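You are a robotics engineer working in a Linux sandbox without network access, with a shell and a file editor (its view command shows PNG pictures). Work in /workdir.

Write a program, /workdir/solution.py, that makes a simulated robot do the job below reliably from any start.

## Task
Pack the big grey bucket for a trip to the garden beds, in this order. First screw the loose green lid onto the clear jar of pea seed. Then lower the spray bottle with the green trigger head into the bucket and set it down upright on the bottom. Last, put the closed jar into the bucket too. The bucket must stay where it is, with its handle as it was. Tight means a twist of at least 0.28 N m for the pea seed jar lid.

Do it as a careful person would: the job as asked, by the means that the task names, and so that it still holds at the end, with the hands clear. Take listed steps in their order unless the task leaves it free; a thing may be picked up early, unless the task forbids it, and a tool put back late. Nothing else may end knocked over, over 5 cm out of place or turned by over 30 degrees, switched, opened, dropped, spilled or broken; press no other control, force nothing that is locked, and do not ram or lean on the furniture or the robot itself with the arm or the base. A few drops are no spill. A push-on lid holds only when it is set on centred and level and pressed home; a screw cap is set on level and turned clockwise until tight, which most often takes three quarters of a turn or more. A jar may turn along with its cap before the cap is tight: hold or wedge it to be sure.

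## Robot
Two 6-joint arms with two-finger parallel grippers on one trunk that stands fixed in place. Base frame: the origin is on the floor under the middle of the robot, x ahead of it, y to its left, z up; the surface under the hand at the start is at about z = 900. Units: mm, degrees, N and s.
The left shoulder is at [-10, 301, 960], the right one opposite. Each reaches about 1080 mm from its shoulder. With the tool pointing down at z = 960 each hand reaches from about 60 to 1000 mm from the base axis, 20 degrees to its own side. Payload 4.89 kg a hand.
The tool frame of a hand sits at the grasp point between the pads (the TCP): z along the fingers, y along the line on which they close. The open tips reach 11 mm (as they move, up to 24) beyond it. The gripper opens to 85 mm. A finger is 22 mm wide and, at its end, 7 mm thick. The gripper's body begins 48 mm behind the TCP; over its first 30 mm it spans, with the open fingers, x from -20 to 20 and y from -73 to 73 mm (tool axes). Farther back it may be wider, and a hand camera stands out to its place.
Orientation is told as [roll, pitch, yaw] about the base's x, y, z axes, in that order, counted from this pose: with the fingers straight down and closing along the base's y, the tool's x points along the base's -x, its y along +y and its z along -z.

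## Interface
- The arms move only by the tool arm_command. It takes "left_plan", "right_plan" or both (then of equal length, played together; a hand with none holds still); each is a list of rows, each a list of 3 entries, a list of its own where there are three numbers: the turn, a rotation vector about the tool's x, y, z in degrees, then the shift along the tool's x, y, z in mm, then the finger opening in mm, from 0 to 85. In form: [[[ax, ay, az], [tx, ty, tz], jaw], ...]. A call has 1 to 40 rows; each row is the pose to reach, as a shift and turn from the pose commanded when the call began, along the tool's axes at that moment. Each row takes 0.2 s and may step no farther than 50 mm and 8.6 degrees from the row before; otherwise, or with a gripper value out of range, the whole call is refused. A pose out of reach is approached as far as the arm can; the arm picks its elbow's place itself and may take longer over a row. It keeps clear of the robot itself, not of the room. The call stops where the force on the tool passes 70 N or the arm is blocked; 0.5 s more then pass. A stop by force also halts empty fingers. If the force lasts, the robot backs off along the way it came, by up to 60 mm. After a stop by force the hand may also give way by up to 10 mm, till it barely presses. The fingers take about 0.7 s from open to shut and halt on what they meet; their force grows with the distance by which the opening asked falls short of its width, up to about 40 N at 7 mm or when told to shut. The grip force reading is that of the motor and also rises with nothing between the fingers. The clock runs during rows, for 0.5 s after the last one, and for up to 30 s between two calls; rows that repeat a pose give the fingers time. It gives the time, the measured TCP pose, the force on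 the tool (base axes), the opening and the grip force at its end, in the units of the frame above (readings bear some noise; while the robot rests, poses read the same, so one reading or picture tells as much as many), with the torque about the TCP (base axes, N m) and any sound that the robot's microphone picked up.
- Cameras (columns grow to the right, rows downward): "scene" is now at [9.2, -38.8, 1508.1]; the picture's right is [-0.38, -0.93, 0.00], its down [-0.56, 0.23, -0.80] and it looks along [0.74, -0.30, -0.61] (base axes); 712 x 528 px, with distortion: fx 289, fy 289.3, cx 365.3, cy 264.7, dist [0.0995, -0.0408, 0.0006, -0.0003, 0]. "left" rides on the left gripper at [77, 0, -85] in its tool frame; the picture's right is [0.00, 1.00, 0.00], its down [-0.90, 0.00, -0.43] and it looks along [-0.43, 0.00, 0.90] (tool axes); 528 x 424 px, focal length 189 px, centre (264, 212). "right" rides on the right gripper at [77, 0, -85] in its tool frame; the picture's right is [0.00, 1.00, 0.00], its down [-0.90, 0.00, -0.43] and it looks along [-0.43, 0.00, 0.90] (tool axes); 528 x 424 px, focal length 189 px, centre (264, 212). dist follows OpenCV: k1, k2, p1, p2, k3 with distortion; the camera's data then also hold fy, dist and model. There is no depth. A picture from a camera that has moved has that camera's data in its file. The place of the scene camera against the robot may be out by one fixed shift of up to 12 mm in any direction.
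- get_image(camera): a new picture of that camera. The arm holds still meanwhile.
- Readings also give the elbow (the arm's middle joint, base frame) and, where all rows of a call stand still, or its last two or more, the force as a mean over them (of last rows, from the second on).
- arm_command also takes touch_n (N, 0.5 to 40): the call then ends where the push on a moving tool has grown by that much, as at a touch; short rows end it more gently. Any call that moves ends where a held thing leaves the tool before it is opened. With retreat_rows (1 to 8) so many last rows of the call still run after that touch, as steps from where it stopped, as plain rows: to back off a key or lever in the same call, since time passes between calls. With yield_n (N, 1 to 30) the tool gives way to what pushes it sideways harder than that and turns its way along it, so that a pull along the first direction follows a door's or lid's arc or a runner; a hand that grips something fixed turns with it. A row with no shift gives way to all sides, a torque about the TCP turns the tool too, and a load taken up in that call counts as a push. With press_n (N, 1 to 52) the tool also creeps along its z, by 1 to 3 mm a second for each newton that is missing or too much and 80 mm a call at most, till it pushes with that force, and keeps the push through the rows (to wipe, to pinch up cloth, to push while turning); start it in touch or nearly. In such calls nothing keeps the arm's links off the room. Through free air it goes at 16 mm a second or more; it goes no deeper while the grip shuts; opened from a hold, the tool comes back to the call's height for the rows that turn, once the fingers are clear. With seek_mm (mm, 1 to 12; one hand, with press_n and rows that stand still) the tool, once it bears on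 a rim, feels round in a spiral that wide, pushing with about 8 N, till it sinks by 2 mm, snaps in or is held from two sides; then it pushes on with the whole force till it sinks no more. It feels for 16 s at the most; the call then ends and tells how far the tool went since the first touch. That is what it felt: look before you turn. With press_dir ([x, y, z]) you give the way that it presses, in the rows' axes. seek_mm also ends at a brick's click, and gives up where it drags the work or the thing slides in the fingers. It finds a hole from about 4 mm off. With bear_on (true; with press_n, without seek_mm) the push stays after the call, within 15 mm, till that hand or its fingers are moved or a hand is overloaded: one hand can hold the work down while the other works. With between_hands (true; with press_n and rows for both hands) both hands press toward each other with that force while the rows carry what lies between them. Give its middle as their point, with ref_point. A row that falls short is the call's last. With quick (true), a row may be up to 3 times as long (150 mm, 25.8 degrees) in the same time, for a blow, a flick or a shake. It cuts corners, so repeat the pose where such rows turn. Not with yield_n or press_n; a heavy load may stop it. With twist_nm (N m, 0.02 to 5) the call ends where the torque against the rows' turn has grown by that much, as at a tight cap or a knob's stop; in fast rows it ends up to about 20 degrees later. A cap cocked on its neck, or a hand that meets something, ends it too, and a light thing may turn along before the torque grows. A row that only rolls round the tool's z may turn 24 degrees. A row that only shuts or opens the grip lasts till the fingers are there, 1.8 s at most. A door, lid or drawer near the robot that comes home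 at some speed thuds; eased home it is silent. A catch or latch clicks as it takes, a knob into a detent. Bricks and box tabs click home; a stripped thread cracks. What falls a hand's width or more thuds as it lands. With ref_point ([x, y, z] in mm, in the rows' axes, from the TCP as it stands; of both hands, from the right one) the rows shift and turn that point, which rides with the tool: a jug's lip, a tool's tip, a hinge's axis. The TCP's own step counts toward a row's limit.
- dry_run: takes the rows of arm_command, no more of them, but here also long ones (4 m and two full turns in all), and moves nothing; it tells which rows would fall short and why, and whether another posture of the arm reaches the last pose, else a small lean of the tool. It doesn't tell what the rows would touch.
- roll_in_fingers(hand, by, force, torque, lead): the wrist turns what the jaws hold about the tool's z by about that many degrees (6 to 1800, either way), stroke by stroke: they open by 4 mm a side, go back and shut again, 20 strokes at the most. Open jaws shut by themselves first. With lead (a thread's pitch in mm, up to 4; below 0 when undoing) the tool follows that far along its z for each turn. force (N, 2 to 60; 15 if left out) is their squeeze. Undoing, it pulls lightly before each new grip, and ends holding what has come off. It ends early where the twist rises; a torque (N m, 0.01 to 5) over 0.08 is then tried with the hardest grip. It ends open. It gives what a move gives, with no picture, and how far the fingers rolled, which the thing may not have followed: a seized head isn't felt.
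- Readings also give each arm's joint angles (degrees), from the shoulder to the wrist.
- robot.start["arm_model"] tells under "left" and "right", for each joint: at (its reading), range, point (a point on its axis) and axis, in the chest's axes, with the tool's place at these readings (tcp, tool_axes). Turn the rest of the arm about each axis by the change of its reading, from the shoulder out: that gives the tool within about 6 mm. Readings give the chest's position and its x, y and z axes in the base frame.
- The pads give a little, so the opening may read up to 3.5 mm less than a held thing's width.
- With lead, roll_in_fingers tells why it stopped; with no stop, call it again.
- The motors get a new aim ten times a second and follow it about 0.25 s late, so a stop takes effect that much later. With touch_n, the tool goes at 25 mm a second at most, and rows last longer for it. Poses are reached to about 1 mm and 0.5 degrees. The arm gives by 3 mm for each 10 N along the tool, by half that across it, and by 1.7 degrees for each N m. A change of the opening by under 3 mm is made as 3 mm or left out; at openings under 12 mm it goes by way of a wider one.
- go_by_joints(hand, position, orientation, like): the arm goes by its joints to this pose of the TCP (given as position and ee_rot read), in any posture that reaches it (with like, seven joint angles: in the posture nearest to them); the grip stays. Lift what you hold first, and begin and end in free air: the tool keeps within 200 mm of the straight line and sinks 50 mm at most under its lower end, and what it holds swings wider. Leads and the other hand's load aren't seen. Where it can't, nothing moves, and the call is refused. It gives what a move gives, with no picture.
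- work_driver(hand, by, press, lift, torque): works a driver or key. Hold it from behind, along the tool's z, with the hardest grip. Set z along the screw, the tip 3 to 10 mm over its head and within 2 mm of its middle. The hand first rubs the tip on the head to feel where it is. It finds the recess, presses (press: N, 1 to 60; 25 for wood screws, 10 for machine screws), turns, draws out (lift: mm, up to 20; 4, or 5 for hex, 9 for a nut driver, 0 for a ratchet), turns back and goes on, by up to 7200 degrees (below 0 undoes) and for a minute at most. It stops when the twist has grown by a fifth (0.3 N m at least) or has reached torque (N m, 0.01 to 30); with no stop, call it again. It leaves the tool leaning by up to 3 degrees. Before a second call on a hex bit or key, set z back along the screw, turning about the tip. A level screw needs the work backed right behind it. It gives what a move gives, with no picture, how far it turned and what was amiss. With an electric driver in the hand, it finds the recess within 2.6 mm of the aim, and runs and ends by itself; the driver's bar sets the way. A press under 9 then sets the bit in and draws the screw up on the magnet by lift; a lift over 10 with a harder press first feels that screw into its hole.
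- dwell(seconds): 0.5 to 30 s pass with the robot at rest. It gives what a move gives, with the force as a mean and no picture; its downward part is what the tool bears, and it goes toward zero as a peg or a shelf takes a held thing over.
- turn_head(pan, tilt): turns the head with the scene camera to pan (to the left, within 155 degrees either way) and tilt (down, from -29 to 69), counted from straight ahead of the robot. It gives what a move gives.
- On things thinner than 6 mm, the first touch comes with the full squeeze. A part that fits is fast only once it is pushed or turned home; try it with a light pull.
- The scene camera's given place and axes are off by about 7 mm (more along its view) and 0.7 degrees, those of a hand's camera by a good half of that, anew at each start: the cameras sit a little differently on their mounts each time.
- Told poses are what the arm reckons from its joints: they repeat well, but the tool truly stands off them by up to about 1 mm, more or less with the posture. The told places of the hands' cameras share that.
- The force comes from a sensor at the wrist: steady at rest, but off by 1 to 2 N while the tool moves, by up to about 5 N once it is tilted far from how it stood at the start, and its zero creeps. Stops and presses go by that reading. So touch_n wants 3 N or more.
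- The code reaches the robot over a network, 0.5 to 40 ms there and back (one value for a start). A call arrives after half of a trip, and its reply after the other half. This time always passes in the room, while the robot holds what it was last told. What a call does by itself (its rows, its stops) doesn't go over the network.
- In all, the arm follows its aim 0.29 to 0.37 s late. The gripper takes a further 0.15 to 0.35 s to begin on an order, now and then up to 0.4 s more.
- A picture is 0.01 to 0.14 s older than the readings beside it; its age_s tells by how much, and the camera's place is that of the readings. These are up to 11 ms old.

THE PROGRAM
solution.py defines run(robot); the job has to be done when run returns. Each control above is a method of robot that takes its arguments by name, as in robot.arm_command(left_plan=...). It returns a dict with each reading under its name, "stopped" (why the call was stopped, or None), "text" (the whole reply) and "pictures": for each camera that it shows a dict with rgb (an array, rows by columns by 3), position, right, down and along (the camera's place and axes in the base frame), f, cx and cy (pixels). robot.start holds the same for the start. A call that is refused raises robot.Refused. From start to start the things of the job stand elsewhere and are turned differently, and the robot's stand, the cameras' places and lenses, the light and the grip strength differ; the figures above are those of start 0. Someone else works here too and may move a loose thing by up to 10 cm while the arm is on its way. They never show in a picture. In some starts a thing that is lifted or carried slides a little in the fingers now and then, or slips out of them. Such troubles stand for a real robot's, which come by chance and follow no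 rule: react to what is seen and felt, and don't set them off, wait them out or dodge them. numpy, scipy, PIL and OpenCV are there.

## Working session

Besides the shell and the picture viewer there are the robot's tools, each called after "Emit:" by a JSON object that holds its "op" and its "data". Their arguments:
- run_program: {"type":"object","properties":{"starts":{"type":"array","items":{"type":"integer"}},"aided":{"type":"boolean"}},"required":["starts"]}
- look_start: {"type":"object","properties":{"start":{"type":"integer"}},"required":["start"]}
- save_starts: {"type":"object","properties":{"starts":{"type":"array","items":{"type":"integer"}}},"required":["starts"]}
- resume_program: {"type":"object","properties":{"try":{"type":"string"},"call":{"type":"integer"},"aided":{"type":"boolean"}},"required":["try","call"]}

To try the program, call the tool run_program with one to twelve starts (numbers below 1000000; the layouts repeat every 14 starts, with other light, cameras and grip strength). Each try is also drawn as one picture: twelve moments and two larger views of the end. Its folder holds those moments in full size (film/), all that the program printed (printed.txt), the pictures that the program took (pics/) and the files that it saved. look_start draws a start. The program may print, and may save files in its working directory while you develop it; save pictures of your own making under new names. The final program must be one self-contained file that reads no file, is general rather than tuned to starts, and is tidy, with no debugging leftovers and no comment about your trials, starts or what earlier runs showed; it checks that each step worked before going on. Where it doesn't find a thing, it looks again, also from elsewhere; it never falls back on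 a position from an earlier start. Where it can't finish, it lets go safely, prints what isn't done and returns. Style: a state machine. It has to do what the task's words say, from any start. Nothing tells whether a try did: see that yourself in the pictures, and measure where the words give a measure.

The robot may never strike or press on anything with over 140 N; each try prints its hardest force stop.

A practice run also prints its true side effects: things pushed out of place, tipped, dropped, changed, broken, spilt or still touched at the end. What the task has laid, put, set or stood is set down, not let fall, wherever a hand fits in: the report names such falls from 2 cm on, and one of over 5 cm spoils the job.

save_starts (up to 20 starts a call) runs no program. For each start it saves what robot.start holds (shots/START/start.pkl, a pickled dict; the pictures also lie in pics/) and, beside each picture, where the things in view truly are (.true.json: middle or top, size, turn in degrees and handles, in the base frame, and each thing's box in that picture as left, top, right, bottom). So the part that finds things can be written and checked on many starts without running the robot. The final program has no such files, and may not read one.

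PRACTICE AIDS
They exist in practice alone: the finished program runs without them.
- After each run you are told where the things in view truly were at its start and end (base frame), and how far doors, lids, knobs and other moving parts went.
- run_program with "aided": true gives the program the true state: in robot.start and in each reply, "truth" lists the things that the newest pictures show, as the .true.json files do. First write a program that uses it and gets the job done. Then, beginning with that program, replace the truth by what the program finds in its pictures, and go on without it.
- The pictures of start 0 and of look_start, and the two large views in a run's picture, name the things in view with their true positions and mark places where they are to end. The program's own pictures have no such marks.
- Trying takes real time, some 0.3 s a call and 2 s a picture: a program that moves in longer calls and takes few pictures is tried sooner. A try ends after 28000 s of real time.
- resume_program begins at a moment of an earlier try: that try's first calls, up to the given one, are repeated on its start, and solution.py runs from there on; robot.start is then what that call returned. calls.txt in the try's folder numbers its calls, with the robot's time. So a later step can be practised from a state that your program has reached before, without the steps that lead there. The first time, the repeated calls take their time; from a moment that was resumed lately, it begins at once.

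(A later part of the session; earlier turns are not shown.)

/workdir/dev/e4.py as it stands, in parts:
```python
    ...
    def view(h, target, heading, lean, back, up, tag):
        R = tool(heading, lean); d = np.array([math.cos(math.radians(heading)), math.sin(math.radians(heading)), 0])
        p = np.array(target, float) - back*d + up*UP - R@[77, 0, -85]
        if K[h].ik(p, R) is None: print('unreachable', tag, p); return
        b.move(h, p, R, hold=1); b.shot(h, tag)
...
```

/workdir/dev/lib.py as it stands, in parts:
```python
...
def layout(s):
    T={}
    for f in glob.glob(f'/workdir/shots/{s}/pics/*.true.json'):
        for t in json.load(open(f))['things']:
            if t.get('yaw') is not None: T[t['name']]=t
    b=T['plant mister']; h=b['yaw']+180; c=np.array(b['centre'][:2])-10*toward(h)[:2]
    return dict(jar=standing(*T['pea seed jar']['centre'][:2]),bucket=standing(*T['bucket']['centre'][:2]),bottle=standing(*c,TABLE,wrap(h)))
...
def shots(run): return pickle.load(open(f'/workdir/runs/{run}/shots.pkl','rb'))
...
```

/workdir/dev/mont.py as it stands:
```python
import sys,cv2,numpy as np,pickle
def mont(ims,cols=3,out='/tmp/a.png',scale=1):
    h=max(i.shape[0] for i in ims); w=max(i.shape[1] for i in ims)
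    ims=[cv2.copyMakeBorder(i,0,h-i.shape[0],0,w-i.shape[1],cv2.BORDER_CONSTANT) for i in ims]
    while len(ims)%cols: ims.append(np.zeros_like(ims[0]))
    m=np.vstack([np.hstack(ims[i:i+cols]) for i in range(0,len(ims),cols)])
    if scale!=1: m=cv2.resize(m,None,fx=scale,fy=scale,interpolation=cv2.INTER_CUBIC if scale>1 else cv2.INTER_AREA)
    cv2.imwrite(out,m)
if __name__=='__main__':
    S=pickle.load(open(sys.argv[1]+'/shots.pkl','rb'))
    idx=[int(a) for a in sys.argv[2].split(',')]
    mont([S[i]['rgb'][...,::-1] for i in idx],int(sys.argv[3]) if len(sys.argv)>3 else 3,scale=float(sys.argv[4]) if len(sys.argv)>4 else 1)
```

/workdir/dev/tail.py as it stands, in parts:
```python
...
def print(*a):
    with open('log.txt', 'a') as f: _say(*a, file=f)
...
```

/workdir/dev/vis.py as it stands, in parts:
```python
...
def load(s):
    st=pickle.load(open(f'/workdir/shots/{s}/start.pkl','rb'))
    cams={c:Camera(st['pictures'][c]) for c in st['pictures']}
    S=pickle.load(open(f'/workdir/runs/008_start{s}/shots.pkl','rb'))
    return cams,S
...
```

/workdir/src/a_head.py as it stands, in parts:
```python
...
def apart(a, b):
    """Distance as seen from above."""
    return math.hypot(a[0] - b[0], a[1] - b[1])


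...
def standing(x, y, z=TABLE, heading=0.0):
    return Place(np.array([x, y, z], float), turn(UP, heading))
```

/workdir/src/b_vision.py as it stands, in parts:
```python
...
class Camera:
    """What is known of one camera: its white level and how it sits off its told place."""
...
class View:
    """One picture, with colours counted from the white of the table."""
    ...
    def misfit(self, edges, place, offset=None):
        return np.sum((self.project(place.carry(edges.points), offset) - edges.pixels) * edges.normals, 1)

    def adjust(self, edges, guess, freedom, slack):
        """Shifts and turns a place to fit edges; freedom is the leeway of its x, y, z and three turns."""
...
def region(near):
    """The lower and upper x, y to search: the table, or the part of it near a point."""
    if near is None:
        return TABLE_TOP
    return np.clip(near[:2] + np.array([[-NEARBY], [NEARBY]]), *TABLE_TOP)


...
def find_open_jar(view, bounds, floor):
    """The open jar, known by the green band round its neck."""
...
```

```bash
cd /workdir && cat > /tmp/d.py <<'E'
exec(open('/workdir/dev/lib.py').read())
def cal(camera, sightings, spread):
    def misfits(numbers):
        offset, place = numbers[:6], standing(*numbers[6:], sightings[-1].place.p[2])
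        return np.concatenate([offset / spread] + [s.view.misfit(s.edges, place, offset) * 12.0 / math.sqrt(len(s.edges.points)) for s in sightings])
    camera.offset = least_squares(misfits, np.r_[np.zeros(6), sightings[-1].place.p[:2]]).x[:6]
res={}
for r in sorted(glob.glob('runs/01[45]*/shots.pkl')):
    S=pickle.load(open(r,'rb'))
    for side,idx in (('right',range(1,5)),('left',range(7,11))):
        c=Camera.__new__(Camera); c.offset=np.zeros(6); c.white=S[idx[0]]['white']
        if any(S[i]['cam']!=side for i in idx): continue
        ss=[find_open_jar(View(S[i],c),region(np.array(S[i]['truth']['jar']['centre'])),900) for i in idx]
        t=np.array(S[idx[0]]['truth']['jar']['centre'][:2])
        for k,sp in enumerate(([3,3,3,.35,.35,.35],[5,5,5,.45,.45,.45])):
            cal(c,ss,np.array(sp)); P=np.array([s.view.adjust(s.edges,s.place,SLIDING,4.0).p[:2] for s in ss])
            res.setdefault(k,[]).append(P.mean(0)-t)
            if k: print(r[5:17],side,np.round(c.offset,2),'spread',np.ptp(P,axis=0).max().round(2),'err',P.mean(0)-t)
for k in res: print(k,np.sqrt(np.mean(np.square(res[k]),0)))
# was anything moved before the first look?
for r in sorted(glob.glob('runs/01[145]*/shots.pkl')):
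    s=int(r.split('start')[1].split('/')[0]); T=layout(s%14); t=pickle.load(open(r,'rb'))[0]['truth']
    d={k:round(apart(T[k].p,t[k]['centre'])) for k in T if k in t}
    if max(d['jar'],d['bucket'],d.get('bottle',10)-10)>3: print(r,d)
E
python3 /tmp/d.py
```

```text
014_start1/s right [-1.3 -1.6  4.7 -0.2 -0.  -0.2] spread 0.26 err [-0.2  0. ]
014_start1/s left [-2.4  0.1 -3.8 -0.1 -0.4  0.2] spread 0.43 err [-1.1  1.3]
014_start2/s right [-1.9 -0.3  4.  -0.  -0.1  0.1] spread 0.23 err [-0.4 -0.2]
014_start2/s left [ 2.4 -2.9 -8.1 -0.2 -0.3 -0.1] spread 0.11 err [-0.8  0.6]
014_start4/s right [ 2.7  2.1 -5.5  0.1  0.4 -0.2] spread 0.34 err [-0.5  0.5]
014_start4/s left [-2.5  1.8 -4.7  0.1  0.4  0.1] spread 0.23 err [0.  0.9]
015_start14/ right [-0.2 -5.  -1.2 -0.5  0.1  0.2] spread 0.41 err [0.6 0.6]
015_start14/ left [-1.8 -4.3  0.1  0.   0.   0. ] spread 0.29 err [0.7 0.2]
015_start15/ right [ 1.3 -4.3  6.4  0.5  0.1 -0.1] spread 0.32 err [-0.3 -0.1]
015_start15/ left [ 4.8  3.9 -9.9  0.6  0.   0.1] spread 0.31 err [-0.7  0.2]
015_start17/ right [-1.4 -3.7  1.9 -0.  -0.3  0.2] spread 0.16 err [-0.2 -0.2]
015_start17/ left [ 1.1 -0.5  1.5  0.4 -0.2  0.1] spread 0.21 err [-1.2 -0.2]
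015_start19/ right [ 3.8  0.7  5.2  0.4 -0.1 -0. ] spread 0.24 err [0.1 0.2]
015_start19/ left [ 0.1 -1.1 -5.2 -0.5  0.1  0. ] spread 0.19 err [-0.6  0.7]
015_start20/ right [-3.2 -0.8  1.9 -0.2  0.1 -0.1] spread 0.19 err [0.2 0. ]
015_start20/ left [-2.8 -6.8 -3.6 -0.2 -0.1  0.3] spread 0.22 err [ 0.1 -0.5]
015_start21/ right [-6.  -2.8 -1.9 -0.5  0.1 -0.3] spread 0.23 err [-0.6  0.1]
015_start21/ left [-1.5  2.3 -0.3 -0.4 -0.   0.1] spread 0.15 err [0.7 0.3]
015_start22/ right [ 4.1 -1.6  9.4  0.  -0.2 -0.1] spread 0.23 err [-0.2 -0.1]
015_start22/ left [-0.2 -0.2 -0.4 -0.6 -0.2 -0. ] spread 0.13 err [ 0.2 -0.9]
015_start23/ right [ 1.1 -0.1 -6.7 -0.6  0.2  0.3] spread 0.2 err [ 0.3 -0.6]
015_start23/ left [ 5.7 -7.   1.6  0.4  0.5 -0.2] spread 0.3 err [ 1.3 -1.2]
015_start24/ right [ 1.9 -4.6 -6.  -0.1  0.4  0.1] spread 0.2 err [0.3 0.4]
015_start24/ left [-0.5  1.6  4.9  0.1 -0.  -0.1] spread 0.2 err [1.  1.3]
015_start25/ right [-4.6 -3.1 -4.2  0.2 -0.2 -0.6] spread 0.24 err [-1.   0.5]
015_start26/ right [1.4 1.5 2.6 0.1 0.1 0.1] spread 0.2 err [-1.3  0.2]
015_start26/ left [ 1.7 -0.3  6.1  0.4  0.1  0.1] spread 0.27 err [-1.8  0.7]
015_start27/ right [ 1.5 -3.2 -1.5  0.3 -0.2 -0.1] spread 0.17 err [-0.4  0.7]
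015_start27/ left [ 3.5 -4.4  4.3 -0.1 -0.1  0.1] spread 0.27 err [-0.4  0.9]
0 [0.7 0.6]
1 [0.7 0.6]
```

```bash
cd /workdir && wc -l src/*.py dev/*.py && cat src/a_head.py && cat src/b_vision.py
```

```text
  123 src/a_head.py
  340 src/b_vision.py
  150 src/c_room.py
  119 src/d_plan.py
  147 src/e_hand.py
  406 src/f_job.py
   40 dev/base.py
   27 dev/e1.py
   33 dev/e2.py
   21 dev/e3.py
   35 dev/e4.py
   20 dev/geo.py
   36 dev/kin.py
   28 dev/lib.py
   12 dev/mont.py
    4 dev/pre.py
   80 dev/stub.py
   69 dev/tail.py
   19 dev/vis.py
 1709 total
"""Pack the bucket: screw the lid onto the pea jar, stand the spray bottle in the bucket, add the jar.

Lengths are in mm and angles in degrees, in the base frame unless a name says otherwise.
"""
import copy
import itertools
import math
from collections import namedtuple

import cv2
import numpy as np
from scipy.optimize import differential_evolution, least_squares
from scipy.spatial.transform import Rotation

# ---------------------------------------------------------------------------------------------
# The things. Heights count from the surface that a thing stands on.
# ---------------------------------------------------------------------------------------------
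TABLE, TABLE_EDGE = 900.0, 330.0
TABLE_TOP = np.array([[300.0, -800.0], [1100.0, 600.0]])  # the corners of the part that is searched
NEARBY = 170.0                                           # how far from its last place a thing is looked for

LID_RADIUS, LID_HEIGHT = 28.75, 15.2
JAR_RADIUS, JAR_HEIGHT, JAR_CLOSED_HEIGHT = 34.0, 103.0, 106.8
BAND_RADIUS, BAND_HEIGHT = 27.0, 87.7                    # the green band under the jar's neck
BOTTLE_RADIUS, BOTTLE_HEIGHT = 37.0, 225.0
HEAD_MIDDLE = 212.0                                      # of the bottle's trigger head
LID_GRIP, JAR_GRIP, HEAD_GRIP = 23.5, 104.0, 205.0       # where the TCP is when each is held
BUCKET_HEIGHT, BUCKET_FLOOR = 265.0, 4.0
BUCKET_FOOT_RADIUS, BUCKET_RIM_RADIUS, BUCKET_FLARE = 101.0, 136.0, 0.11

UP = np.array([0.0, 0.0, 1.0])
FINGERS_DOWN = np.diag([-1.0, 1.0, -1.0])
CAMERA_ON_TOOL = np.array([77.0, 0.0, -85.0])
LINK_RADIUS, TRUNK_RADIUS = 48.0, 140.0
ROOMY, TIGHT = 30.0, 3.0                                 # the room that is wished for, and the least that will do
STAND_OFF = 60.0                                         # how far short of a grip the hand has a last look
RELEASE_OPENING = {"lid": 72.0, "jar": 68.0, "bottle": 42.0}


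class Trouble(Exception):
    """A step did not work."""


class Moved(Trouble):
    """A thing was seen at a new place, so the step has to begin again."""


# ---------------------------------------------------------------------------------------------
# Geometry
# ---------------------------------------------------------------------------------------------
def unit(v):
    return v / np.linalg.norm(v, axis=-1, keepdims=True)


def wrap(angle):
    return (angle + 180.0) % 360.0 - 180.0


def turn(axis, angle):
    return Rotation.from_rotvec(np.multiply(axis, angle), degrees=True).as_matrix()


def toward(heading):
    return np.array([math.cos(math.radians(heading)), math.sin(math.radians(heading)), 0.0])


def heading_of(v):
    return math.degrees(math.atan2(v[1], v[0]))


def at_height(p, z):
    return np.array([p[0], p[1], z], float)


def apart(a, b):
    """Distance as seen from above."""
    return math.hypot(a[0] - b[0], a[1] - b[1])


def circle(radius, z, count=48):
    a = np.linspace(0.0, 2.0 * math.pi, count, endpoint=False)
    return np.c_[radius * np.cos(a), radius * np.sin(a), np.full(count, float(z))]


def lattice(xs, ys, zs):
    return np.stack(np.meshgrid(xs, ys, zs, indexing="ij"), -1).reshape(-1, 3).astype(float)


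def rounded_box(low, high, radius):
    directions = unit(np.array([d for d in lattice(*[(-1, 0, 1)] * 3) if d.any()]))
    corners = lattice(*zip(np.add(low, radius), np.subtract(high, radius)))
    return (corners[:, None] + radius * directions).reshape(-1, 3)


class Place(namedtuple("Place", "p R")):
    """Position and axes of a thing or a tool, or an array of them."""

    def carry(self, points):
        return points @ np.swapaxes(self.R, -1, -2) + (self.p if self.p.ndim == 1 else self.p[..., None, :])

    def local(self, points):
        return (points - self.p) @ self.R

    def then(self, inner):
        """The place of something that has the place inner in this one's frame."""
        return Place(self.p + (self.R @ inner.p[..., None])[..., 0], self.R @ inner.R)

    def inverse(self):
        return Place(-self.p @ self.R, self.R.T)

    @property
    def heading(self):
        return heading_of(self.R[:, 0])

    @property
    def tilt(self):
        return math.degrees(math.acos(np.clip(self.R[2, 2], -1.0, 1.0)))


def standing(x, y, z=TABLE, heading=0.0):
    return Place(np.array([x, y, z], float), turn(UP, heading))


# ---------------------------------------------------------------------------------------------
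# Seeing. A shape is a list of convex parts, each given by its corners in the thing's own frame.
# ---------------------------------------------------------------------------------------------
LID_SHAPE = [np.r_[circle(LID_RADIUS, 0.0), circle(LID_RADIUS, LID_HEIGHT - 1.0),
                   circle(LID_RADIUS - 1.0, LID_HEIGHT)]]
CAPPED_SHAPE = [np.r_[LID_SHAPE[0] + (JAR_CLOSED_HEIGHT - LID_HEIGHT) * UP, circle(BAND_RADIUS, BAND_HEIGHT - 1.0)]]
BAND_SHAPE = [circle(BAND_RADIUS, BAND_HEIGHT)]
HEAD_SHAPE = [rounded_box((-33.6, -11.6, 204.6), (44.1, 11.6, BOTTLE_HEIGHT), 3.6),
              rounded_box((-35.2, -9.6, 190.7), (13.9, 9.6, 210.0), 3.6)]
BUCKET_SHAPE = [np.r_[circle(BUCKET_FOOT_RADIUS, 2.0, 72), circle(BUCKET_RIM_RADIUS - 8.0, BUCKET_HEIGHT - 20.0, 72)],
                np.r_[circle(BUCKET_RIM_RADIUS, BUCKET_HEIGHT - 8.0, 72), circle(BUCKET_RIM_RADIUS, BUCKET_HEIGHT, 72)]]

# How freely a fit may shift along x, y, z and turn about them.
SLIDING, SLIDING_AND_TURNING = (30, 30, 0, 0, 0, 0), (30, 30, 0, 0, 0, 30)
BETWEEN_PADS, BETWEEN_PADS_AND_TIPPING = (15, 1, 15, 0, 0, 0), (15, 1, 15, 0, 5, 0)

Edges = namedtuple("Edges", "points pixels normals")    # model points and where they were seen
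Sighting = namedtuple("Sighting", "place support view edges")


class Camera:
    """What is known of one camera: its white level and how it sits off its told place."""

    def __init__(self, picture):
        self.offset = np.zeros(6)
        self.white = np.ones(3)
        view = View(picture, self)
        pixels = view.project(lattice(range(380, 680, 10), range(-350, 350, 10), [TABLE]))
        wood = view.sample(view.rgb, pixels[view.shows(pixels)])
        level = np.median(wood.mean(1))
        wood = wood[wood.mean(1) > 0.75 * level]
        unclipped = wood[wood.max(1) < 250.0]
        cast = np.median(unclipped / unclipped.mean(1, keepdims=True), 0) if len(unclipped) > 30 else 1.0
        self.white = self.white * cast * level


class View:
    """One picture, with colours counted from the white of the table."""

    def __init__(self, picture, camera):
        self.camera = camera
        self.told = Place(np.asarray(picture["position"], float),
                          np.column_stack([picture[axis] for axis in ("right", "down", "along")]))
        self.focal = np.array([picture["f"], picture.get("fy", picture["f"])])
        self.centre = np.array([picture["cx"], picture["cy"]]) - 0.5
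        self.distortion = np.asarray(picture.get("dist", np.zeros(5)), float)
        self.rgb = (picture["rgb"] / camera.white).astype(np.float32)
        self.smooth = cv2.GaussianBlur(self.rgb, (0, 0), 0.7)
        red, green, blue = cv2.split(self.smooth)
        self.excess = green - np.maximum(red, blue)
        self.green = self.excess / (green + 0.1)

    def eye(self, offset=None):
        offset = self.camera.offset if offset is None else offset
        return Place(self.told.carry(offset[:3]), self.told.R @ turn(offset[3:], 1.0))

    def project(self, points, offset=None):
        local = self.eye(offset).local(points)
        x, y = (local[..., i] / np.maximum(local[..., 2], 1.0) for i in (0, 1))
        k1, k2, p1, p2, k3 = self.distortion
        r2 = np.minimum(x * x + y * y, 2.5)
        gain = 1.0 + r2 * (k1 + r2 * (k2 + r2 * k3))
        bent = np.stack([x * gain + 2 * p1 * x * y + p2 * (r2 + 2 * x * x),
                         y * gain + 2 * p2 * x * y + p1 * (r2 + 2 * y * y)], -1)
        return bent * self.focal + self.centre

    def on_level(self, pixel, z):
        """The point at height z that a pixel shows, or None."""
        flat = np.reshape((np.asarray(pixel, float) - self.centre) / self.focal, (1, 1, 2))
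        eye = self.eye()
        ray = eye.R @ np.append(cv2.undistortPoints(flat, np.eye(3), self.distortion).ravel(), 1.0)
        return eye.p + ray * (z - eye.p[2]) / ray[2] if ray[2] * (z - eye.p[2]) > 0 else None

    def shows(self, pixels):
        rows, columns = self.green.shape
        return np.all((pixels > 2) & (pixels < (columns - 3, rows - 3)), -1)

    @staticmethod
    def sample(image, pixels):
        """Bilinear values of an image at any array of pixel positions."""
        flat = np.clip(pixels.reshape(-1, 2), -1e4, 1e4).astype(np.float32)
        padded = np.resize(flat, (len(flat) // 512 + 1, 512, 2))
        values = cv2.remap(image, padded, None, cv2.INTER_LINEAR, borderMode=cv2.BORDER_REPLICATE)
        return values.reshape((-1,) + image.shape[2:])[:len(flat)].reshape(pixels.shape[:-1] + image.shape[2:])

    def outline(self, shape, place):
        """Points round the silhouette of a shape, with their pixels and outward normals."""
        hulls = []
        for part in shape:
            pixels = self.project(place.carry(part)).astype(np.float32)
            order = cv2.convexHull(pixels, returnPoints=False).ravel()
            hulls.append((part[order], pixels[order]))
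        found = []
        for corners, pixels in hulls:
            sides = np.roll(pixels, -1, 0) - pixels
            ends = np.r_[0.0, np.cumsum(np.linalg.norm(sides, axis=1))]
            along = np.linspace(0.0, ends[-1], int(np.clip(ends[-1] / 1.5, 24, 160)), endpoint=False)
            i = np.searchsorted(ends, along, "right") - 1
            share = (along - ends[i]) / np.maximum(ends[i + 1] - ends[i], 1e-9)
            points = corners[i] + share[:, None] * (np.roll(corners, -1, 0)[i] - corners[i])
            normals = unit(np.c_[sides[i, 1], -sides[i, 0]] + 1e-9)
            seen = self.project(place.carry(points))
            free = [all(other is pixels or cv2.pointPolygonTest(other, tuple(q), False) < 0 for _, other in hulls)
                    for q in seen + 1.5 * normals]
            found.append((points[free], seen[free], normals[free]))
        return Edges(*map(np.concatenate, zip(*found)))

    def green_edges(self, outline, reach):
        """Where, within reach of an outline, green gives way to something else."""
        steps = np.arange(-reach - 2.0, reach + 2.01, 0.25)
        probes = outline.pixels[:, None] + steps[:, None] * outline.normals[:, None]
        green = self.sample(self.green, probes)
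        fall = np.minimum(green[:, :-10], 0.25) - np.maximum(green[:, 10:], 0.0)
        rough = np.argmax(fall - 0.003 * np.abs(steps[5:-5]), 1)
        colour = self.sample(self.smooth, probes)
        change = np.linalg.norm(colour[:, 7:-3] - colour[:, 3:-7], axis=2)
        weights = change ** 4 * (np.abs(np.arange(change.shape[1]) - rough[:, None]) <= 7) + 1e-12
        shift = weights @ steps[5:-5] / weights.sum(1)
        good = (fall[np.arange(len(rough)), rough] > 0.055) & self.shows(outline.pixels)
        pixels = outline.pixels + shift[:, None] * outline.normals
        return Edges(outline.points[good], pixels[good], outline.normals[good])

    def green_lines(self, outline, reach):
        """Where, within reach of an outline, a thin green line runs."""
        steps = np.arange(-reach - 4.0, reach + 4.01, 0.25)
        probes = outline.pixels[:, None] + steps[:, None] * outline.normals[:, None]
        excess = np.maximum(self.sample(self.excess, probes), 0.0)
        ridge = excess[:, 14:-14] - (excess[:, :-28] + excess[:, 28:]) / 2
        height = ridge.max(1)
        weights = np.maximum(ridge - 0.5 * height[:, None], 0.0) + 1e-12
        weights *= np.abs(np.arange(ridge.shape[1]) - ridge.argmax(1)[:, None]) <= 10
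        shift = weights @ steps[14:-14] / weights.sum(1)
        good = (height > 0.016) & self.shows(outline.pixels)
        pixels = outline.pixels + shift[:, None] * outline.normals
        return Edges(outline.points[good], pixels[good], outline.normals[good])

    def plain_edges(self, outline, reach):
        """Where, within reach of an outline, a plain grey surface ends."""
        steps = np.arange(-reach - 2.0, reach + 2.01, 0.25)
        colour = self.sample(self.smooth, outline.pixels[:, None] + steps[:, None] * outline.normals[:, None])
        inner, outer = colour[:, 2:-10], colour[:, 10:-2]
        change = np.linalg.norm(outer - inner, axis=2) * (np.ptp(inner, axis=2) < 0.12)
        change *= np.exp(-0.5 * (steps[6:-6] / reach) ** 2)
        peak = change.argmax(1)
        weights = change ** 4 * (np.abs(np.arange(change.shape[1]) - peak[:, None]) <= 5) + 1e-12
        shift = weights @ steps[6:-6] / weights.sum(1)
        good = (change.max(1) > 0.06) & self.shows(outline.pixels)
        pixels = outline.pixels + shift[:, None] * outline.normals
        return Edges(outline.points[good], pixels[good], outline.normals[good])

    def misfit(self, edges, place, offset=None):
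        return np.sum((self.project(place.carry(edges.points), offset) - edges.pixels) * edges.normals, 1)

    def adjust(self, edges, guess, freedom, slack):
        """Shifts and turns a place to fit edges; freedom is the leeway of its x, y, z and three turns."""
        free = np.flatnonzero(freedom)

        def moved(numbers):
            change = np.zeros(6)
            change[free] = numbers * np.take(freedom, free)
            return Place(guess.p + change[:3], turn(change[3:], 1.0) @ guess.R)

        fit = least_squares(lambda v: np.r_[self.misfit(edges, moved(v)), 0.5 * v],
                            np.zeros(len(free)), loss="cauchy", f_scale=slack, max_nfev=25)
        return moved(fit.x)

    def fit(self, shape, guess, freedom, trace, reaches=(6.0, 4.0, 2.0, 2.0)):
        """Lays a shape over its picture, which trace finds near an outline."""
        place, loose = guess, np.maximum(freedom, (0, 0, 5, 0, 0, 0))
        for reach in reaches:
            outline = self.outline(shape, place)
            edges = trace(outline, reach)
            if len(edges.points) < 10:
                return Sighting(guess, 0.0, self, edges)
            place = self.adjust(edges, place, loose, reach / 4.0)
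        close = np.abs(self.misfit(edges, place)) < 1.0
        edges = Edges(*(column[close] for column in edges))
        rise = place.p[2] - guess.p[2]
        if not freedom[2]:
            eye = self.eye().p
            if abs(rise) > 8.0 + 0.1 * abs(eye[2] - guess.p[2]):
                return Sighting(guess, 0.0, self, edges)
            place = self.adjust(edges, Place(place.p - rise * UP, place.R), freedom, 4.0)
        return Sighting(place, close.sum() / len(outline.points), self, edges)

    def green_patches(self):
        """The pixels of each solid green patch."""
        patches = []
        for least in (0.06, 0.13):                       # a sheen takes away much of the green
            mask = cv2.morphologyEx((self.green > least).astype(np.uint8), cv2.MORPH_OPEN, np.ones((3, 3), np.uint8))
            count, labels, stats, _ = cv2.connectedComponentsWithStats(mask)
            patches += [np.argwhere(labels == i)[:, ::-1].astype(float)
                        for i in range(1, count) if stats[i, cv2.CC_STAT_AREA] >= 30]
        return patches

    def overlap(self, patch, shape, place):
        """Intersection over union of a patch and the silhouette of a shape."""
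        drawn = np.zeros(self.green.shape, np.uint8)
        for part in shape:
            pixels = np.clip(self.project(place.carry(part)), -2000, 2000)
            cv2.fillConvexPoly(drawn, cv2.convexHull(np.round(pixels * 8).astype(np.int32)), 1, shift=3)
        shared = drawn[patch[:, 1].astype(int), patch[:, 0].astype(int)].sum()
        return shared / (len(patch) + drawn.sum() - shared)


def region(near):
    """The lower and upper x, y to search: the table, or the part of it near a point."""
    if near is None:
        return TABLE_TOP
    return np.clip(near[:2] + np.array([[-NEARBY], [NEARBY]]), *TABLE_TOP)


def within(point, bounds):
    return point is not None and np.all((bounds[0] < point[:2]) & (point[:2] < bounds[1]))


def best_sighting(sightings, least):
    best = max(sightings, key=lambda s: s.support, default=None)
    return best if best and best.support >= least else None


def find_lid(view, bounds, floor, shape=LID_SHAPE):
    """The lid, lying level."""
    sightings = []
    for patch in view.green_patches():
        middle = view.on_level(patch.mean(0), floor + shape[0][:, 2].mean())
        if within(middle, bounds) and view.overlap(patch, shape, standing(*middle[:2], floor)) > 0.5:
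            sightings.append(view.fit(shape, standing(*middle[:2], floor), SLIDING, view.green_edges))
    return best_sighting(sightings, 0.6)


def find_bottle(view, bounds, floor):
    """The upright spray bottle, known by its head; the place's x axis points to the nozzle."""
    sightings = []
    for patch in view.green_patches():
        middle = view.on_level(patch.mean(0), floor + HEAD_MIDDLE)
        if not within(middle, bounds):
            continue
        guesses = [standing(*(middle - 2.0 * toward(h))[:2], floor, h) for h in range(0, 360, 10)]
        overlaps = [view.overlap(patch, HEAD_SHAPE, guess) for guess in guesses]
        if max(overlaps) > 0.45:
            first = int(np.argmax(overlaps))
            ways = [view.fit(HEAD_SHAPE, guesses[i], SLIDING_AND_TURNING, view.green_edges)
                    for i in (first, first - 18)]
            sightings.append(max(ways, key=lambda s: s.support + nozzle_evidence(view, s.place)))
    return best_sighting(sightings, 0.5)


def nozzle_evidence(view, bottle):
    """How plain and white the picture is where the nozzle should be."""
    colours = view.sample(view.rgb, view.project(bottle.carry(lattice([49, 52, 55], [-4, 0, 4], [212, 217, 222]))))
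    return float(np.median(np.minimum(colours.min(1), 1.0)))


def find_open_jar(view, bounds, floor):
    """The open jar, known by the green band round its neck."""
    step = 1.5
    xs, ys = (np.arange(low, high, step) for low, high in bounds.T)
    pixels = view.project(lattice(xs, ys, [floor + BAND_HEIGHT]))
    plan = (np.clip(view.sample(view.green, pixels), 0.0, 0.2) * view.shows(pixels)).reshape(len(xs), len(ys))
    plan = cv2.morphologyEx(plan, cv2.MORPH_TOPHAT, cv2.getStructuringElement(cv2.MORPH_ELLIPSE, (13, 13)))
    radius = np.hypot(*np.mgrid[-26:27, -26:27]) * step
    band, beside = np.abs(radius - BAND_RADIUS) < 1.6, (np.abs(radius - 34.0) < 2.5) | (np.abs(radius - 19.5) < 2.5)
    score = cv2.filter2D(plan, -1, (band / band.sum() - beside / beside.sum()).astype(np.float32))
    peaks = np.argwhere((score > 0.012) & (score == cv2.dilate(score, np.ones((31, 31), np.uint8))))
    return best_sighting([view.fit(BAND_SHAPE, standing(xs[i], ys[j], floor), SLIDING, view.green_lines, (3, 2, 2))
                          for i, j in peaks], 0.5)


def find_closed_jar(view, bounds, floor):
    """The upright jar, known by the lid on it."""
    return find_lid(view, bounds, floor, CAPPED_SHAPE)


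def bucket_scores(view, centres, blur):
    """For each centre, how much the picture has a bucket's edges there and plain grey between them."""
    smooth = cv2.GaussianBlur(view.rgb, (0, 0), blur)
    slopes = np.dstack([cv2.Sobel(smooth.mean(2), -1, *order, scale=blur / 3.0) for order in ((1, 0), (0, 1))])
    rough = cv2.blur(np.abs(view.smooth - cv2.GaussianBlur(view.smooth, (0, 0), 2.0)).mean(2), (5, 5))
    plain = (np.ptp(smooth, axis=2) < 0.12) & (rough < 0.02) & (smooth.mean(2) < 0.92)

    def radius(height):
        return BUCKET_FOOT_RADIUS + BUCKET_FLARE * height

    def wall(bearings, heights, radii):
        return centres[:, None] + np.stack(np.broadcast_arrays(
            radii * np.cos(bearings), radii * np.sin(bearings), heights), -1)

    to_eye = view.eye().p - centres
    facing = np.arctan2(to_eye[:, 1:2], to_eye[:, :1])
    grazing = np.arccos(np.minimum(radius(to_eye[:, 2:]) / np.hypot(to_eye[:, :1], to_eye[:, 1:2]), 1.0))
    heights, full = np.linspace(10.0, 230.0, 9), np.linspace(-math.pi, math.pi, 41)
    curves = [wall(facing + full, BUCKET_HEIGHT, BUCKET_RIM_RADIUS),
              wall(facing + grazing * np.linspace(-1.0, 1.0, 9), 2.0, BUCKET_FOOT_RADIUS),
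              wall(facing + grazing, heights, radius(heights)), wall(facing - grazing, heights, radius(heights))]
    responses = []
    for curve in curves:
        pixels = view.project(curve)
        middles, along = (pixels[:, 1:] + pixels[:, :-1]) / 2, unit(np.diff(pixels, axis=1) + 1e-6)
        slope = view.sample(slopes, middles)
        across = np.abs(slope[..., 0] * along[..., 1] - slope[..., 1] * along[..., 0])
        responses.append(np.clip(across - 2.0 * np.abs(np.sum(slope * along, -1)), -0.05, 0.15) * view.shows(middles))
    inside = view.project(np.concatenate([wall(facing + full[::4], z, 0.75 * radius(z)) for z in (30, 140, 250)], 1))
    filled = (view.sample(plain.astype(np.float32), inside) * view.shows(inside)).mean(1)
    return np.concatenate(responses, 1).mean(1) / 0.15 + 0.5 * filled


def find_bucket(view, bounds, floor):
    """The upright bucket, known by its outline."""
    step = 10.0 if bounds is TABLE_TOP else 5.0
    centres = lattice(*(np.arange(low, high, step) for low, high in bounds.T), [floor])
    centre = centres[np.argmax(bucket_scores(view, centres, 2.0))]
    centres = centre + lattice(*[np.arange(-12.0, 13.0, 2.0)] * 2, [0.0])
    scores = bucket_scores(view, centres, 1.2)
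    if scores.max() < 0.65:
        return None
    guess = standing(*centres[np.argmax(scores)])
    return best_sighting([view.fit(BUCKET_SHAPE, guess, SLIDING, view.plain_edges, (4.0, 3.0, 2.0))], 0.45)


def find_in_hand(view, tool, grip, shape, freedom):
    """The grip on a held shape as the hand's camera sees it; the thing may have slid between the pads."""
    view = copy.copy(view)
    view.told = tool.inverse().then(view.told)
    held = grip.inverse()
    slide = view.fit([held.carry(part) for part in shape], standing(0, 0, 0), freedom, view.green_edges,
                     (24.0, 16.0, 10.0, 6.0, 3.0, 2.0, 2.0))
    return slide._replace(place=slide.place.then(held).inverse())


def calibrate(camera, sightings):
    """Finds how a hand's camera sits, from sightings of one thing that stood still."""
    spread = np.array([3.0, 3.0, 3.0, 0.35, 0.35, 0.35])

    def misfits(numbers):
        offset, place = numbers[:6], standing(*numbers[6:], sightings[-1].place.p[2])
        return np.concatenate([offset / spread] + [
            s.view.misfit(s.edges, place, offset) * 12.0 / math.sqrt(len(s.edges.points)) for s in sightings])

    camera.offset = least_squares(misfits, np.r_[camera.offset, sightings[-1].place.p[:2]]).x[:6]
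```

```bash
cd /workdir && cat src/c_room.py src/d_plan.py
```

```text
# ---------------------------------------------------------------------------------------------
# Room to move. An aim is six numbers: a position, a tilt about x and y, and a heading. It places
# the thing in the hand or, if there is none, the upright counterpart of the tool. Arrays of aims
# with any leading axes are judged at once.
# ---------------------------------------------------------------------------------------------
def place_of(aims):
    flat = np.reshape(aims, (-1, 6))
    tilts = Rotation.from_rotvec(flat[:, 3:] * (1, 1, 0), degrees=True)
    turns = tilts * Rotation.from_rotvec(flat[:, 3:] * (0, 0, 1), degrees=True)
    return Place(aims[..., :3], turns.as_matrix().reshape(aims.shape[:-1] + (3, 3)))


def aim_of(place):
    tilt = unit(np.cross(UP, place.R[:, 2]) + (1e-12, 0.0, 0.0)) * place.tilt
    return np.r_[place.p, tilt[:2], heading_of(turn(tilt, 1.0).T @ place.R[:, 0])]


def aim(p, heading, lean=0.0, bearing=None):
    """An aim whose lower end swings out by lean toward a bearing, by default toward its heading."""
    bearing = np.radians(heading if bearing is None else bearing)
    angles = np.stack(np.broadcast_arrays(lean * np.sin(bearing), -lean * np.cos(bearing), heading), -1)
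    return np.concatenate(np.broadcast_arrays(np.asarray(p, float), angles), -1)


def raised(aims, by):
    return aims + (0.0, 0.0, by, 0.0, 0.0, 0.0)


def between(waypoints, counts):
    """Aims along straight legs between waypoints, so many to each leg."""
    legs = [waypoints[..., :1, :]]
    for i, count in enumerate(counts):
        shares = np.linspace(0.0, 1.0, count + 1)[1:, None]
        legs.append(waypoints[..., i:i + 1, :] * (1.0 - shares) + waypoints[..., i + 1:i + 2, :] * shares)
    return np.concatenate(legs, -2)


def balls(points, radius):
    return np.c_[points, np.full(len(points), float(radius))]


def hand_balls(opening):
    """The gripper and its camera as balls in the tool frame."""
    tip, pad = np.interp(opening, [22, 58, 75, 85], [23, 20, 15, 11]), opening / 2
    joints = np.array([[0, pad + 3, tip - 7], [0, pad + 5, tip - 32], [0, pad + 24, tip - 45], [0, 61, -80]])
    finger = between(joints, (2, 2, 4))
    fingers = [finger * (1, side, 1) + (x, 0, 0) for side in (-1, 1) for x in (-9, 9)]
    return np.r_[balls(np.concatenate(fingers), 7), balls(lattice([0], [-25, 0, 25], [-70, -90]), 22),
                 balls(lattice([0], [0], np.arange(-115, -241, -25)), 40),
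                 balls(lattice([-45], [-10, 10], [-89, -101, -113]), 10), balls(lattice([50], [0], [-105]), 14),
                 balls(lattice([70, 89], [-7, 7], [-89, -100, -110]), 8)]


# A solid is a list of upright slabs with round ends: from x, to x, radius, from z, to z.
Body = namedtuple("Body", "slabs balls")
BODIES = {
    "lid": Body([(0, 0, LID_RADIUS, 0, LID_HEIGHT)], balls(circle(LID_RADIUS - 7, 7, 12), 8)),
    "jar": Body([(0, 0, JAR_RADIUS, 0, 80), (0, 0, LID_RADIUS, 0, JAR_CLOSED_HEIGHT)],
                np.r_[balls(circle(JAR_RADIUS - 5, 5, 12), 5), balls(lattice([0], [0], [34, 55, 76]), JAR_RADIUS)]),
    "bottle": Body([(0, 0, BOTTLE_RADIUS, 0, 125), (0, 0, 27, 0, 145), (0, 0, 17, 0, 195), (36, 42, 8, 150, 205),
                    (-27, 47, 13, 190, BOTTLE_HEIGHT)],
                   np.r_[balls(circle(BOTTLE_RADIUS - 5, 5, 12), 5), balls(lattice([0], [0], [37, 60, 83, 106]), 37),
                         balls(lattice([-24, 10, 45], [0], [HEAD_MIDDLE]), 14), balls(lattice([40], [0], [160, 185]), 10)]),
}


def off_slab(points, slab):
    x0, x1, radius, z0, z1 = slab
    x, y, z = np.moveaxis(points, -1, 0)
    beside = np.sqrt((x - np.clip(x, x0, x1)) ** 2 + y * y) - radius
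    beyond = np.maximum(z0 - z, z - z1)
    return np.where((beside > 0) & (beyond > 0), np.sqrt(beside * beside + beyond * beyond), np.maximum(beside, beyond))


def off_bucket(points):
    """Distance to the bucket's wall and to the ring that holds its rim, spout and hanging handle."""
    r, z = np.sqrt(points[..., 0] ** 2 + points[..., 1] ** 2), points[..., 2]
    wall = np.abs(r - BUCKET_FOOT_RADIUS + 2.0 - BUCKET_FLARE * z) - 2.0
    beside, beyond = np.maximum(np.abs(r - 142.0) - 14.0, 0.0), np.maximum(np.abs(z - BUCKET_HEIGHT + 20.0) - 20.0, 0.0)
    return np.minimum(np.where(z < BUCKET_HEIGHT, wall, np.inf), np.sqrt(beside * beside + beyond * beyond))


def off_things(things, points, radii):
    """The least distance from a set of balls to the things, given by name and place."""
    least = np.full(points.shape[:-2], np.inf)
    for name, thing in things.items():
        local = thing.local(points)
        for distance in [off_bucket(local)] if name == "bucket" else [off_slab(local, s) for s in BODIES[name].slabs]:
            least = np.minimum(least, (distance - radii).min(-1))
    return least


class Arm:
    """One arm's joints and links, worked out from the place of its tool."""

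    def __init__(self, start, side):
        model = start["arm_model"][side]
        points, axes = np.add(model["point"], start["chest position"]), np.array(model["axis"])
        across = unit(axes[1])
        self.base, self.sense, self.ranges = points[0], axes[0][2], np.array(model["range"])
        self.upper, self.lower = (np.linalg.norm(np.cross(points[j] - points[i], across)) for i, j in ((1, 3), (3, 4)))
        self.sideways = abs((points[5] - points[0]) @ across)
        self.wrist = np.linalg.norm(np.cross(points[6] - points[5], axes[6]))
        self.hand = abs((np.add(model["tcp"], start["chest position"]) - points[5]) @ axes[6])

    def bearing(self, point):
        return heading_of(point - self.base)

    def solve(self, tool, flipped):
        """The joint angles, the reach to spare, and the middles of balls that fill forearm and wrist."""
        def dot(a, b):
            return np.sum(a * b, -1)

        fingers = tool.R[..., 2]
        wrist = tool.p - self.hand * fingers
        x, y, _ = np.moveaxis(wrist - self.base, -1, 0)
        swing = np.arctan2(y, x) - np.arcsin(np.clip(self.sense * self.sideways / np.hypot(x, y), -1.0, 1.0))
        out = np.stack([np.cos(swing), np.sin(swing), 0.0 * swing], -1)
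        across = np.cross(UP, out)
        link = unit(np.cross(fingers, across) + 1e-9) * (-1.0 if flipped else 1.0)
        bend = wrist - self.wrist * link
        far, high = dot(bend - self.base, out), bend[..., 2] - self.base[2]
        span = np.hypot(far, high)
        elbow = np.arccos(np.clip((span ** 2 - self.upper ** 2 - self.lower ** 2) / (2 * self.upper * self.lower), -1, 1))
        shoulder = np.arctan2(far, high) - np.arctan2(self.lower * np.sin(elbow), self.upper + self.lower * np.cos(elbow))
        joints = np.degrees(np.stack([
            self.sense * swing, shoulder, 0.0 * swing, elbow,
            math.pi / 2 + shoulder + elbow - np.arctan2(dot(link, out), link[..., 2]),
            np.arctan2(dot(fingers, np.cross(across, link)), self.sense * dot(fingers, across)),
            self.sense * np.arctan2(dot(tool.R[..., 1], link), -dot(tool.R[..., 0], link))], -1))
        joints[..., 4] = wrap(joints[..., 4] - self.ranges[4].mean()) + self.ranges[4].mean()
        corners = [self.base + self.upper * (np.sin(shoulder)[..., None] * out + np.cos(shoulder)[..., None] * UP),
                   bend - self.sense * self.sideways * across, bend, wrist]
        spare = np.minimum(self.upper + self.lower - span, np.hypot(x, y) - self.sideways - 30.0)
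        return joints, spare, between(np.stack(corners, -2), (7, 3, 2))

    def room(self, tool, things, opening, flipped=False):
        """For each place along paths of the tool: how far, in mm or its like, the arm is from any trouble."""
        joints, spare, links = self.solve(tool, flipped)
        joints = np.unwrap(joints, period=360.0, axis=-2)
        leeway = np.minimum(joints - self.ranges[:, 0], self.ranges[:, 1] - joints)[..., [0, 1, 3, 4, 6]].min(-1)
        leeway = np.minimum(leeway, 70.0 - np.abs(np.abs(joints[..., 5]) - 90.0))
        hand = hand_balls(opening)
        points = np.concatenate([tool.carry(hand[:, :3]), links], -2)
        radii = np.r_[hand[:, 3], np.full(links.shape[-2], LINK_RADIUS)]
        over_table = np.where(points[..., 0] > TABLE_EDGE - radii, points[..., 2] - radii - TABLE, np.inf).min(-1)
        off_trunk = (np.hypot(points[..., 0], points[..., 1]) - radii).min(-1) - TRUNK_RADIUS
        return np.min([1.5 * (spare - 8.0), 3.0 * leeway, 3.0 * over_table, off_trunk, off_things(things, points, radii)], 0)


# ---------------------------------------------------------------------------------------------
# Planning. A grip is the place of the tool in the frame of what it holds.
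# ---------------------------------------------------------------------------------------------
Load = namedtuple("Load", "name grip")
NO_LOAD = Load(None, Place(np.zeros(3), FINGERS_DOWN))
Plan = namedtuple("Plan", "room path load")


def grip_at(height, heading=0.0, lean=0.0):
    """The grip on a thing's axis with the fingers leaning along its x."""
    return place_of(aim((0.0, 0.0, height), heading, lean, 0.0)).then(NO_LOAD.grip)


def short_of(tool, by):
    """The aim of an empty hand so far back from a place of the tool."""
    return aim_of(Place(tool.p - by * tool.R[:, 2], tool.R @ FINGERS_DOWN))


def room_along(arm, aims, load, things, opening, flipped=False):
    """The room that arm and load have at each aim of one or more paths."""
    others = {name: place for name, place in things.items() if name != load.name}
    place = place_of(aims)
    room = arm.room(place.then(load.grip), others, opening, flipped)
    if load.name:
        spheres = BODIES[load.name].balls
        room = np.minimum(room, off_things(others, place.carry(spheres[:, :3]), spheres[:, 3]))
    return room


def roomiest(judge, bounds):
    """The numbers within bounds for which judge, given many sets at once, finds the most room."""
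    def cramp(numbers):
        room, cost = judge(numbers)
        least = room.min(-1)
        return cost - least + 3.0 * np.log(np.exp((least[:, None] - room) / 3.0).sum(-1))

    found = differential_evolution(cramp, bounds, maxiter=45, popsize=10, tol=0.0, seed=0, polish=False,
                                   recombination=0.9, vectorized=True, updating="deferred")
    return found.x[:, None]


LOWERING_BOUNDS = [(30, 58), (-270, 270), (-270, 270), (-80, 80), (-80, 80), (0.5, 4), (0, 35), (0.5, 3)]


def lowering(arm, bucket, numbers):
    """Paths from above the rim to the bucket's floor. They end straight down, but may begin tilted to spare reach."""
    radius, direction, heading, entry_x, entry_y, slide_rate, tilt, tilt_rate = numbers[:, :, None]
    high = np.linspace(1.0, 0.0, 13)
    free = np.maximum(1.2 * high - 0.2, 0.0)
    spot_x, spot_y = radius * np.cos(np.radians(direction)), radius * np.sin(np.radians(direction))
    foot = np.stack(np.broadcast_arrays(spot_x + (entry_x - spot_x) * free ** slide_rate,
                                        spot_y + (entry_y - spot_y) * free ** slide_rate,
                                        BUCKET_FLOOR + high * (BUCKET_HEIGHT + 22.0 + 0.6 * tilt)), -1)
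    return aim(bucket.p + foot, heading, tilt * free ** tilt_rate, arm.bearing(bucket.p))


def judge_lowering(arm, load, things, numbers, lead_in=None):
    """The room along each lowering, and what else speaks against it."""
    path = lowering(arm, things["bucket"], numbers)
    if lead_in is not None:
        path = np.concatenate([lead_in, path], 1)
    room = room_along(arm, path, load, things, RELEASE_OPENING[load.name])
    radius, direction, heading, tilt = numbers[[0, 1, 2, 6]]
    if load.name == "jar":
        return room, 0.03 * tilt
    left_for_jar = np.interp(np.abs(wrap(heading - direction)), [0, 60, 120, 180], [10, 16, 11, 1]) + (radius - 48) / 2
    return np.c_[room, left_for_jar], 0.2 * tilt


def plan_lowering(arm, load, things, like=None):
    """The best way into the bucket for a gripped load, if asked with a heading like a given one."""
    headings = (-270, 270) if like is None else (like - 20, like + 20)
    best = roomiest(lambda numbers: judge_lowering(arm, load, things, numbers),
                    LOWERING_BOUNDS[:2] + [headings] + LOWERING_BOUNDS[3:])
    return Plan(judge_lowering(arm, load, things, best)[0].min(), lowering(arm, things["bucket"], best)[0], load)


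def plan_head_grip(arm, things, side, camera):
    """The best lean for a grip on the bottle's head from behind (side 0) or from the nozzle (side 180)."""
    bottle = aim_of(things["bottle"])
    ahead = bottle[5] + wrap(arm.bearing(things["bucket"].p) + side - bottle[5])

    def load_for(lean):
        return Load("bottle", grip_at(HEAD_GRIP, camera, -lean if side else lean))

    def judge(numbers):
        load = load_for(numbers[-1][:, None])
        fingers = things["bottle"].then(load.grip).R[:, 0, :, 2]
        turned = aim(at_height(0.25 * arm.base + 0.75 * bottle[:3], TABLE + 100.0), numbers[2])
        lead_in = np.broadcast_arrays(aim(bottle[:3] - STAND_OFF * fingers, bottle[5]), bottle, raised(bottle, 50.0), turned)
        return judge_lowering(arm, load, things, numbers[:-1], between(np.stack(lead_in, 1), (1, 1, 3)))

    leans = (10, 33) if side else (10, 39)               # more would bring the palm onto the head
    best = roomiest(judge, LOWERING_BOUNDS[:2] + [(ahead - 75, ahead + 75)] + LOWERING_BOUNDS[3:] + [leans])
    room, cost = judge(best)
    return Plan(room.min() - cost[0], lowering(arm, things["bucket"], best[:-1])[0], load_for(best[-1, 0]))


def plan_travel(arm, start, goal, load, things, opening, flipped):
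    """The shortest roomy route between two aims: straight, or up, across and down."""
    routes = []
    for heading in start[5] + wrap(goal[5] - start[5]) + np.array([0.0, -360.0, 360.0]):
        end = np.r_[goal[:5], heading]
        routes.append([start, start, end, end])
        for level, pull in itertools.product((0, 1050, 1130, 1200, 1270, 1340), (0.0, 0.15, 0.3, -0.3)):
            over = np.array([start, end])
            over[:, :2] += pull * (arm.base[:2] - over[:, :2])
            over[:, 2] = np.maximum(over[:, 2], level or over[:, 2].max())
            routes.append([start, over[0], over[1], end])
    routes = np.array(routes)
    aims = between(routes, (8, 24, 8))
    room = room_along(arm, aims, load, things, opening, flipped)
    gone = np.cumsum(np.linalg.norm(np.diff(aims, axis=1, prepend=aims[:, :1]) * (1, 1, 1, 3, 3, 2), axis=2), 1)
    near_ends = np.minimum(room[0, 0] + 0.1 * gone, room[:, -1].max() + 0.1 * (gone[:, -1:] - gone))
    best = np.argmin(gone[:, -1] + 50.0 * (np.minimum(near_ends, ROOMY) - room).max(1))
    cramped_start = max(2.0 * TIGHT - room[0, 0], 0.0)
    return Plan(room[best].min() + cramped_start, routes[best], load)
```

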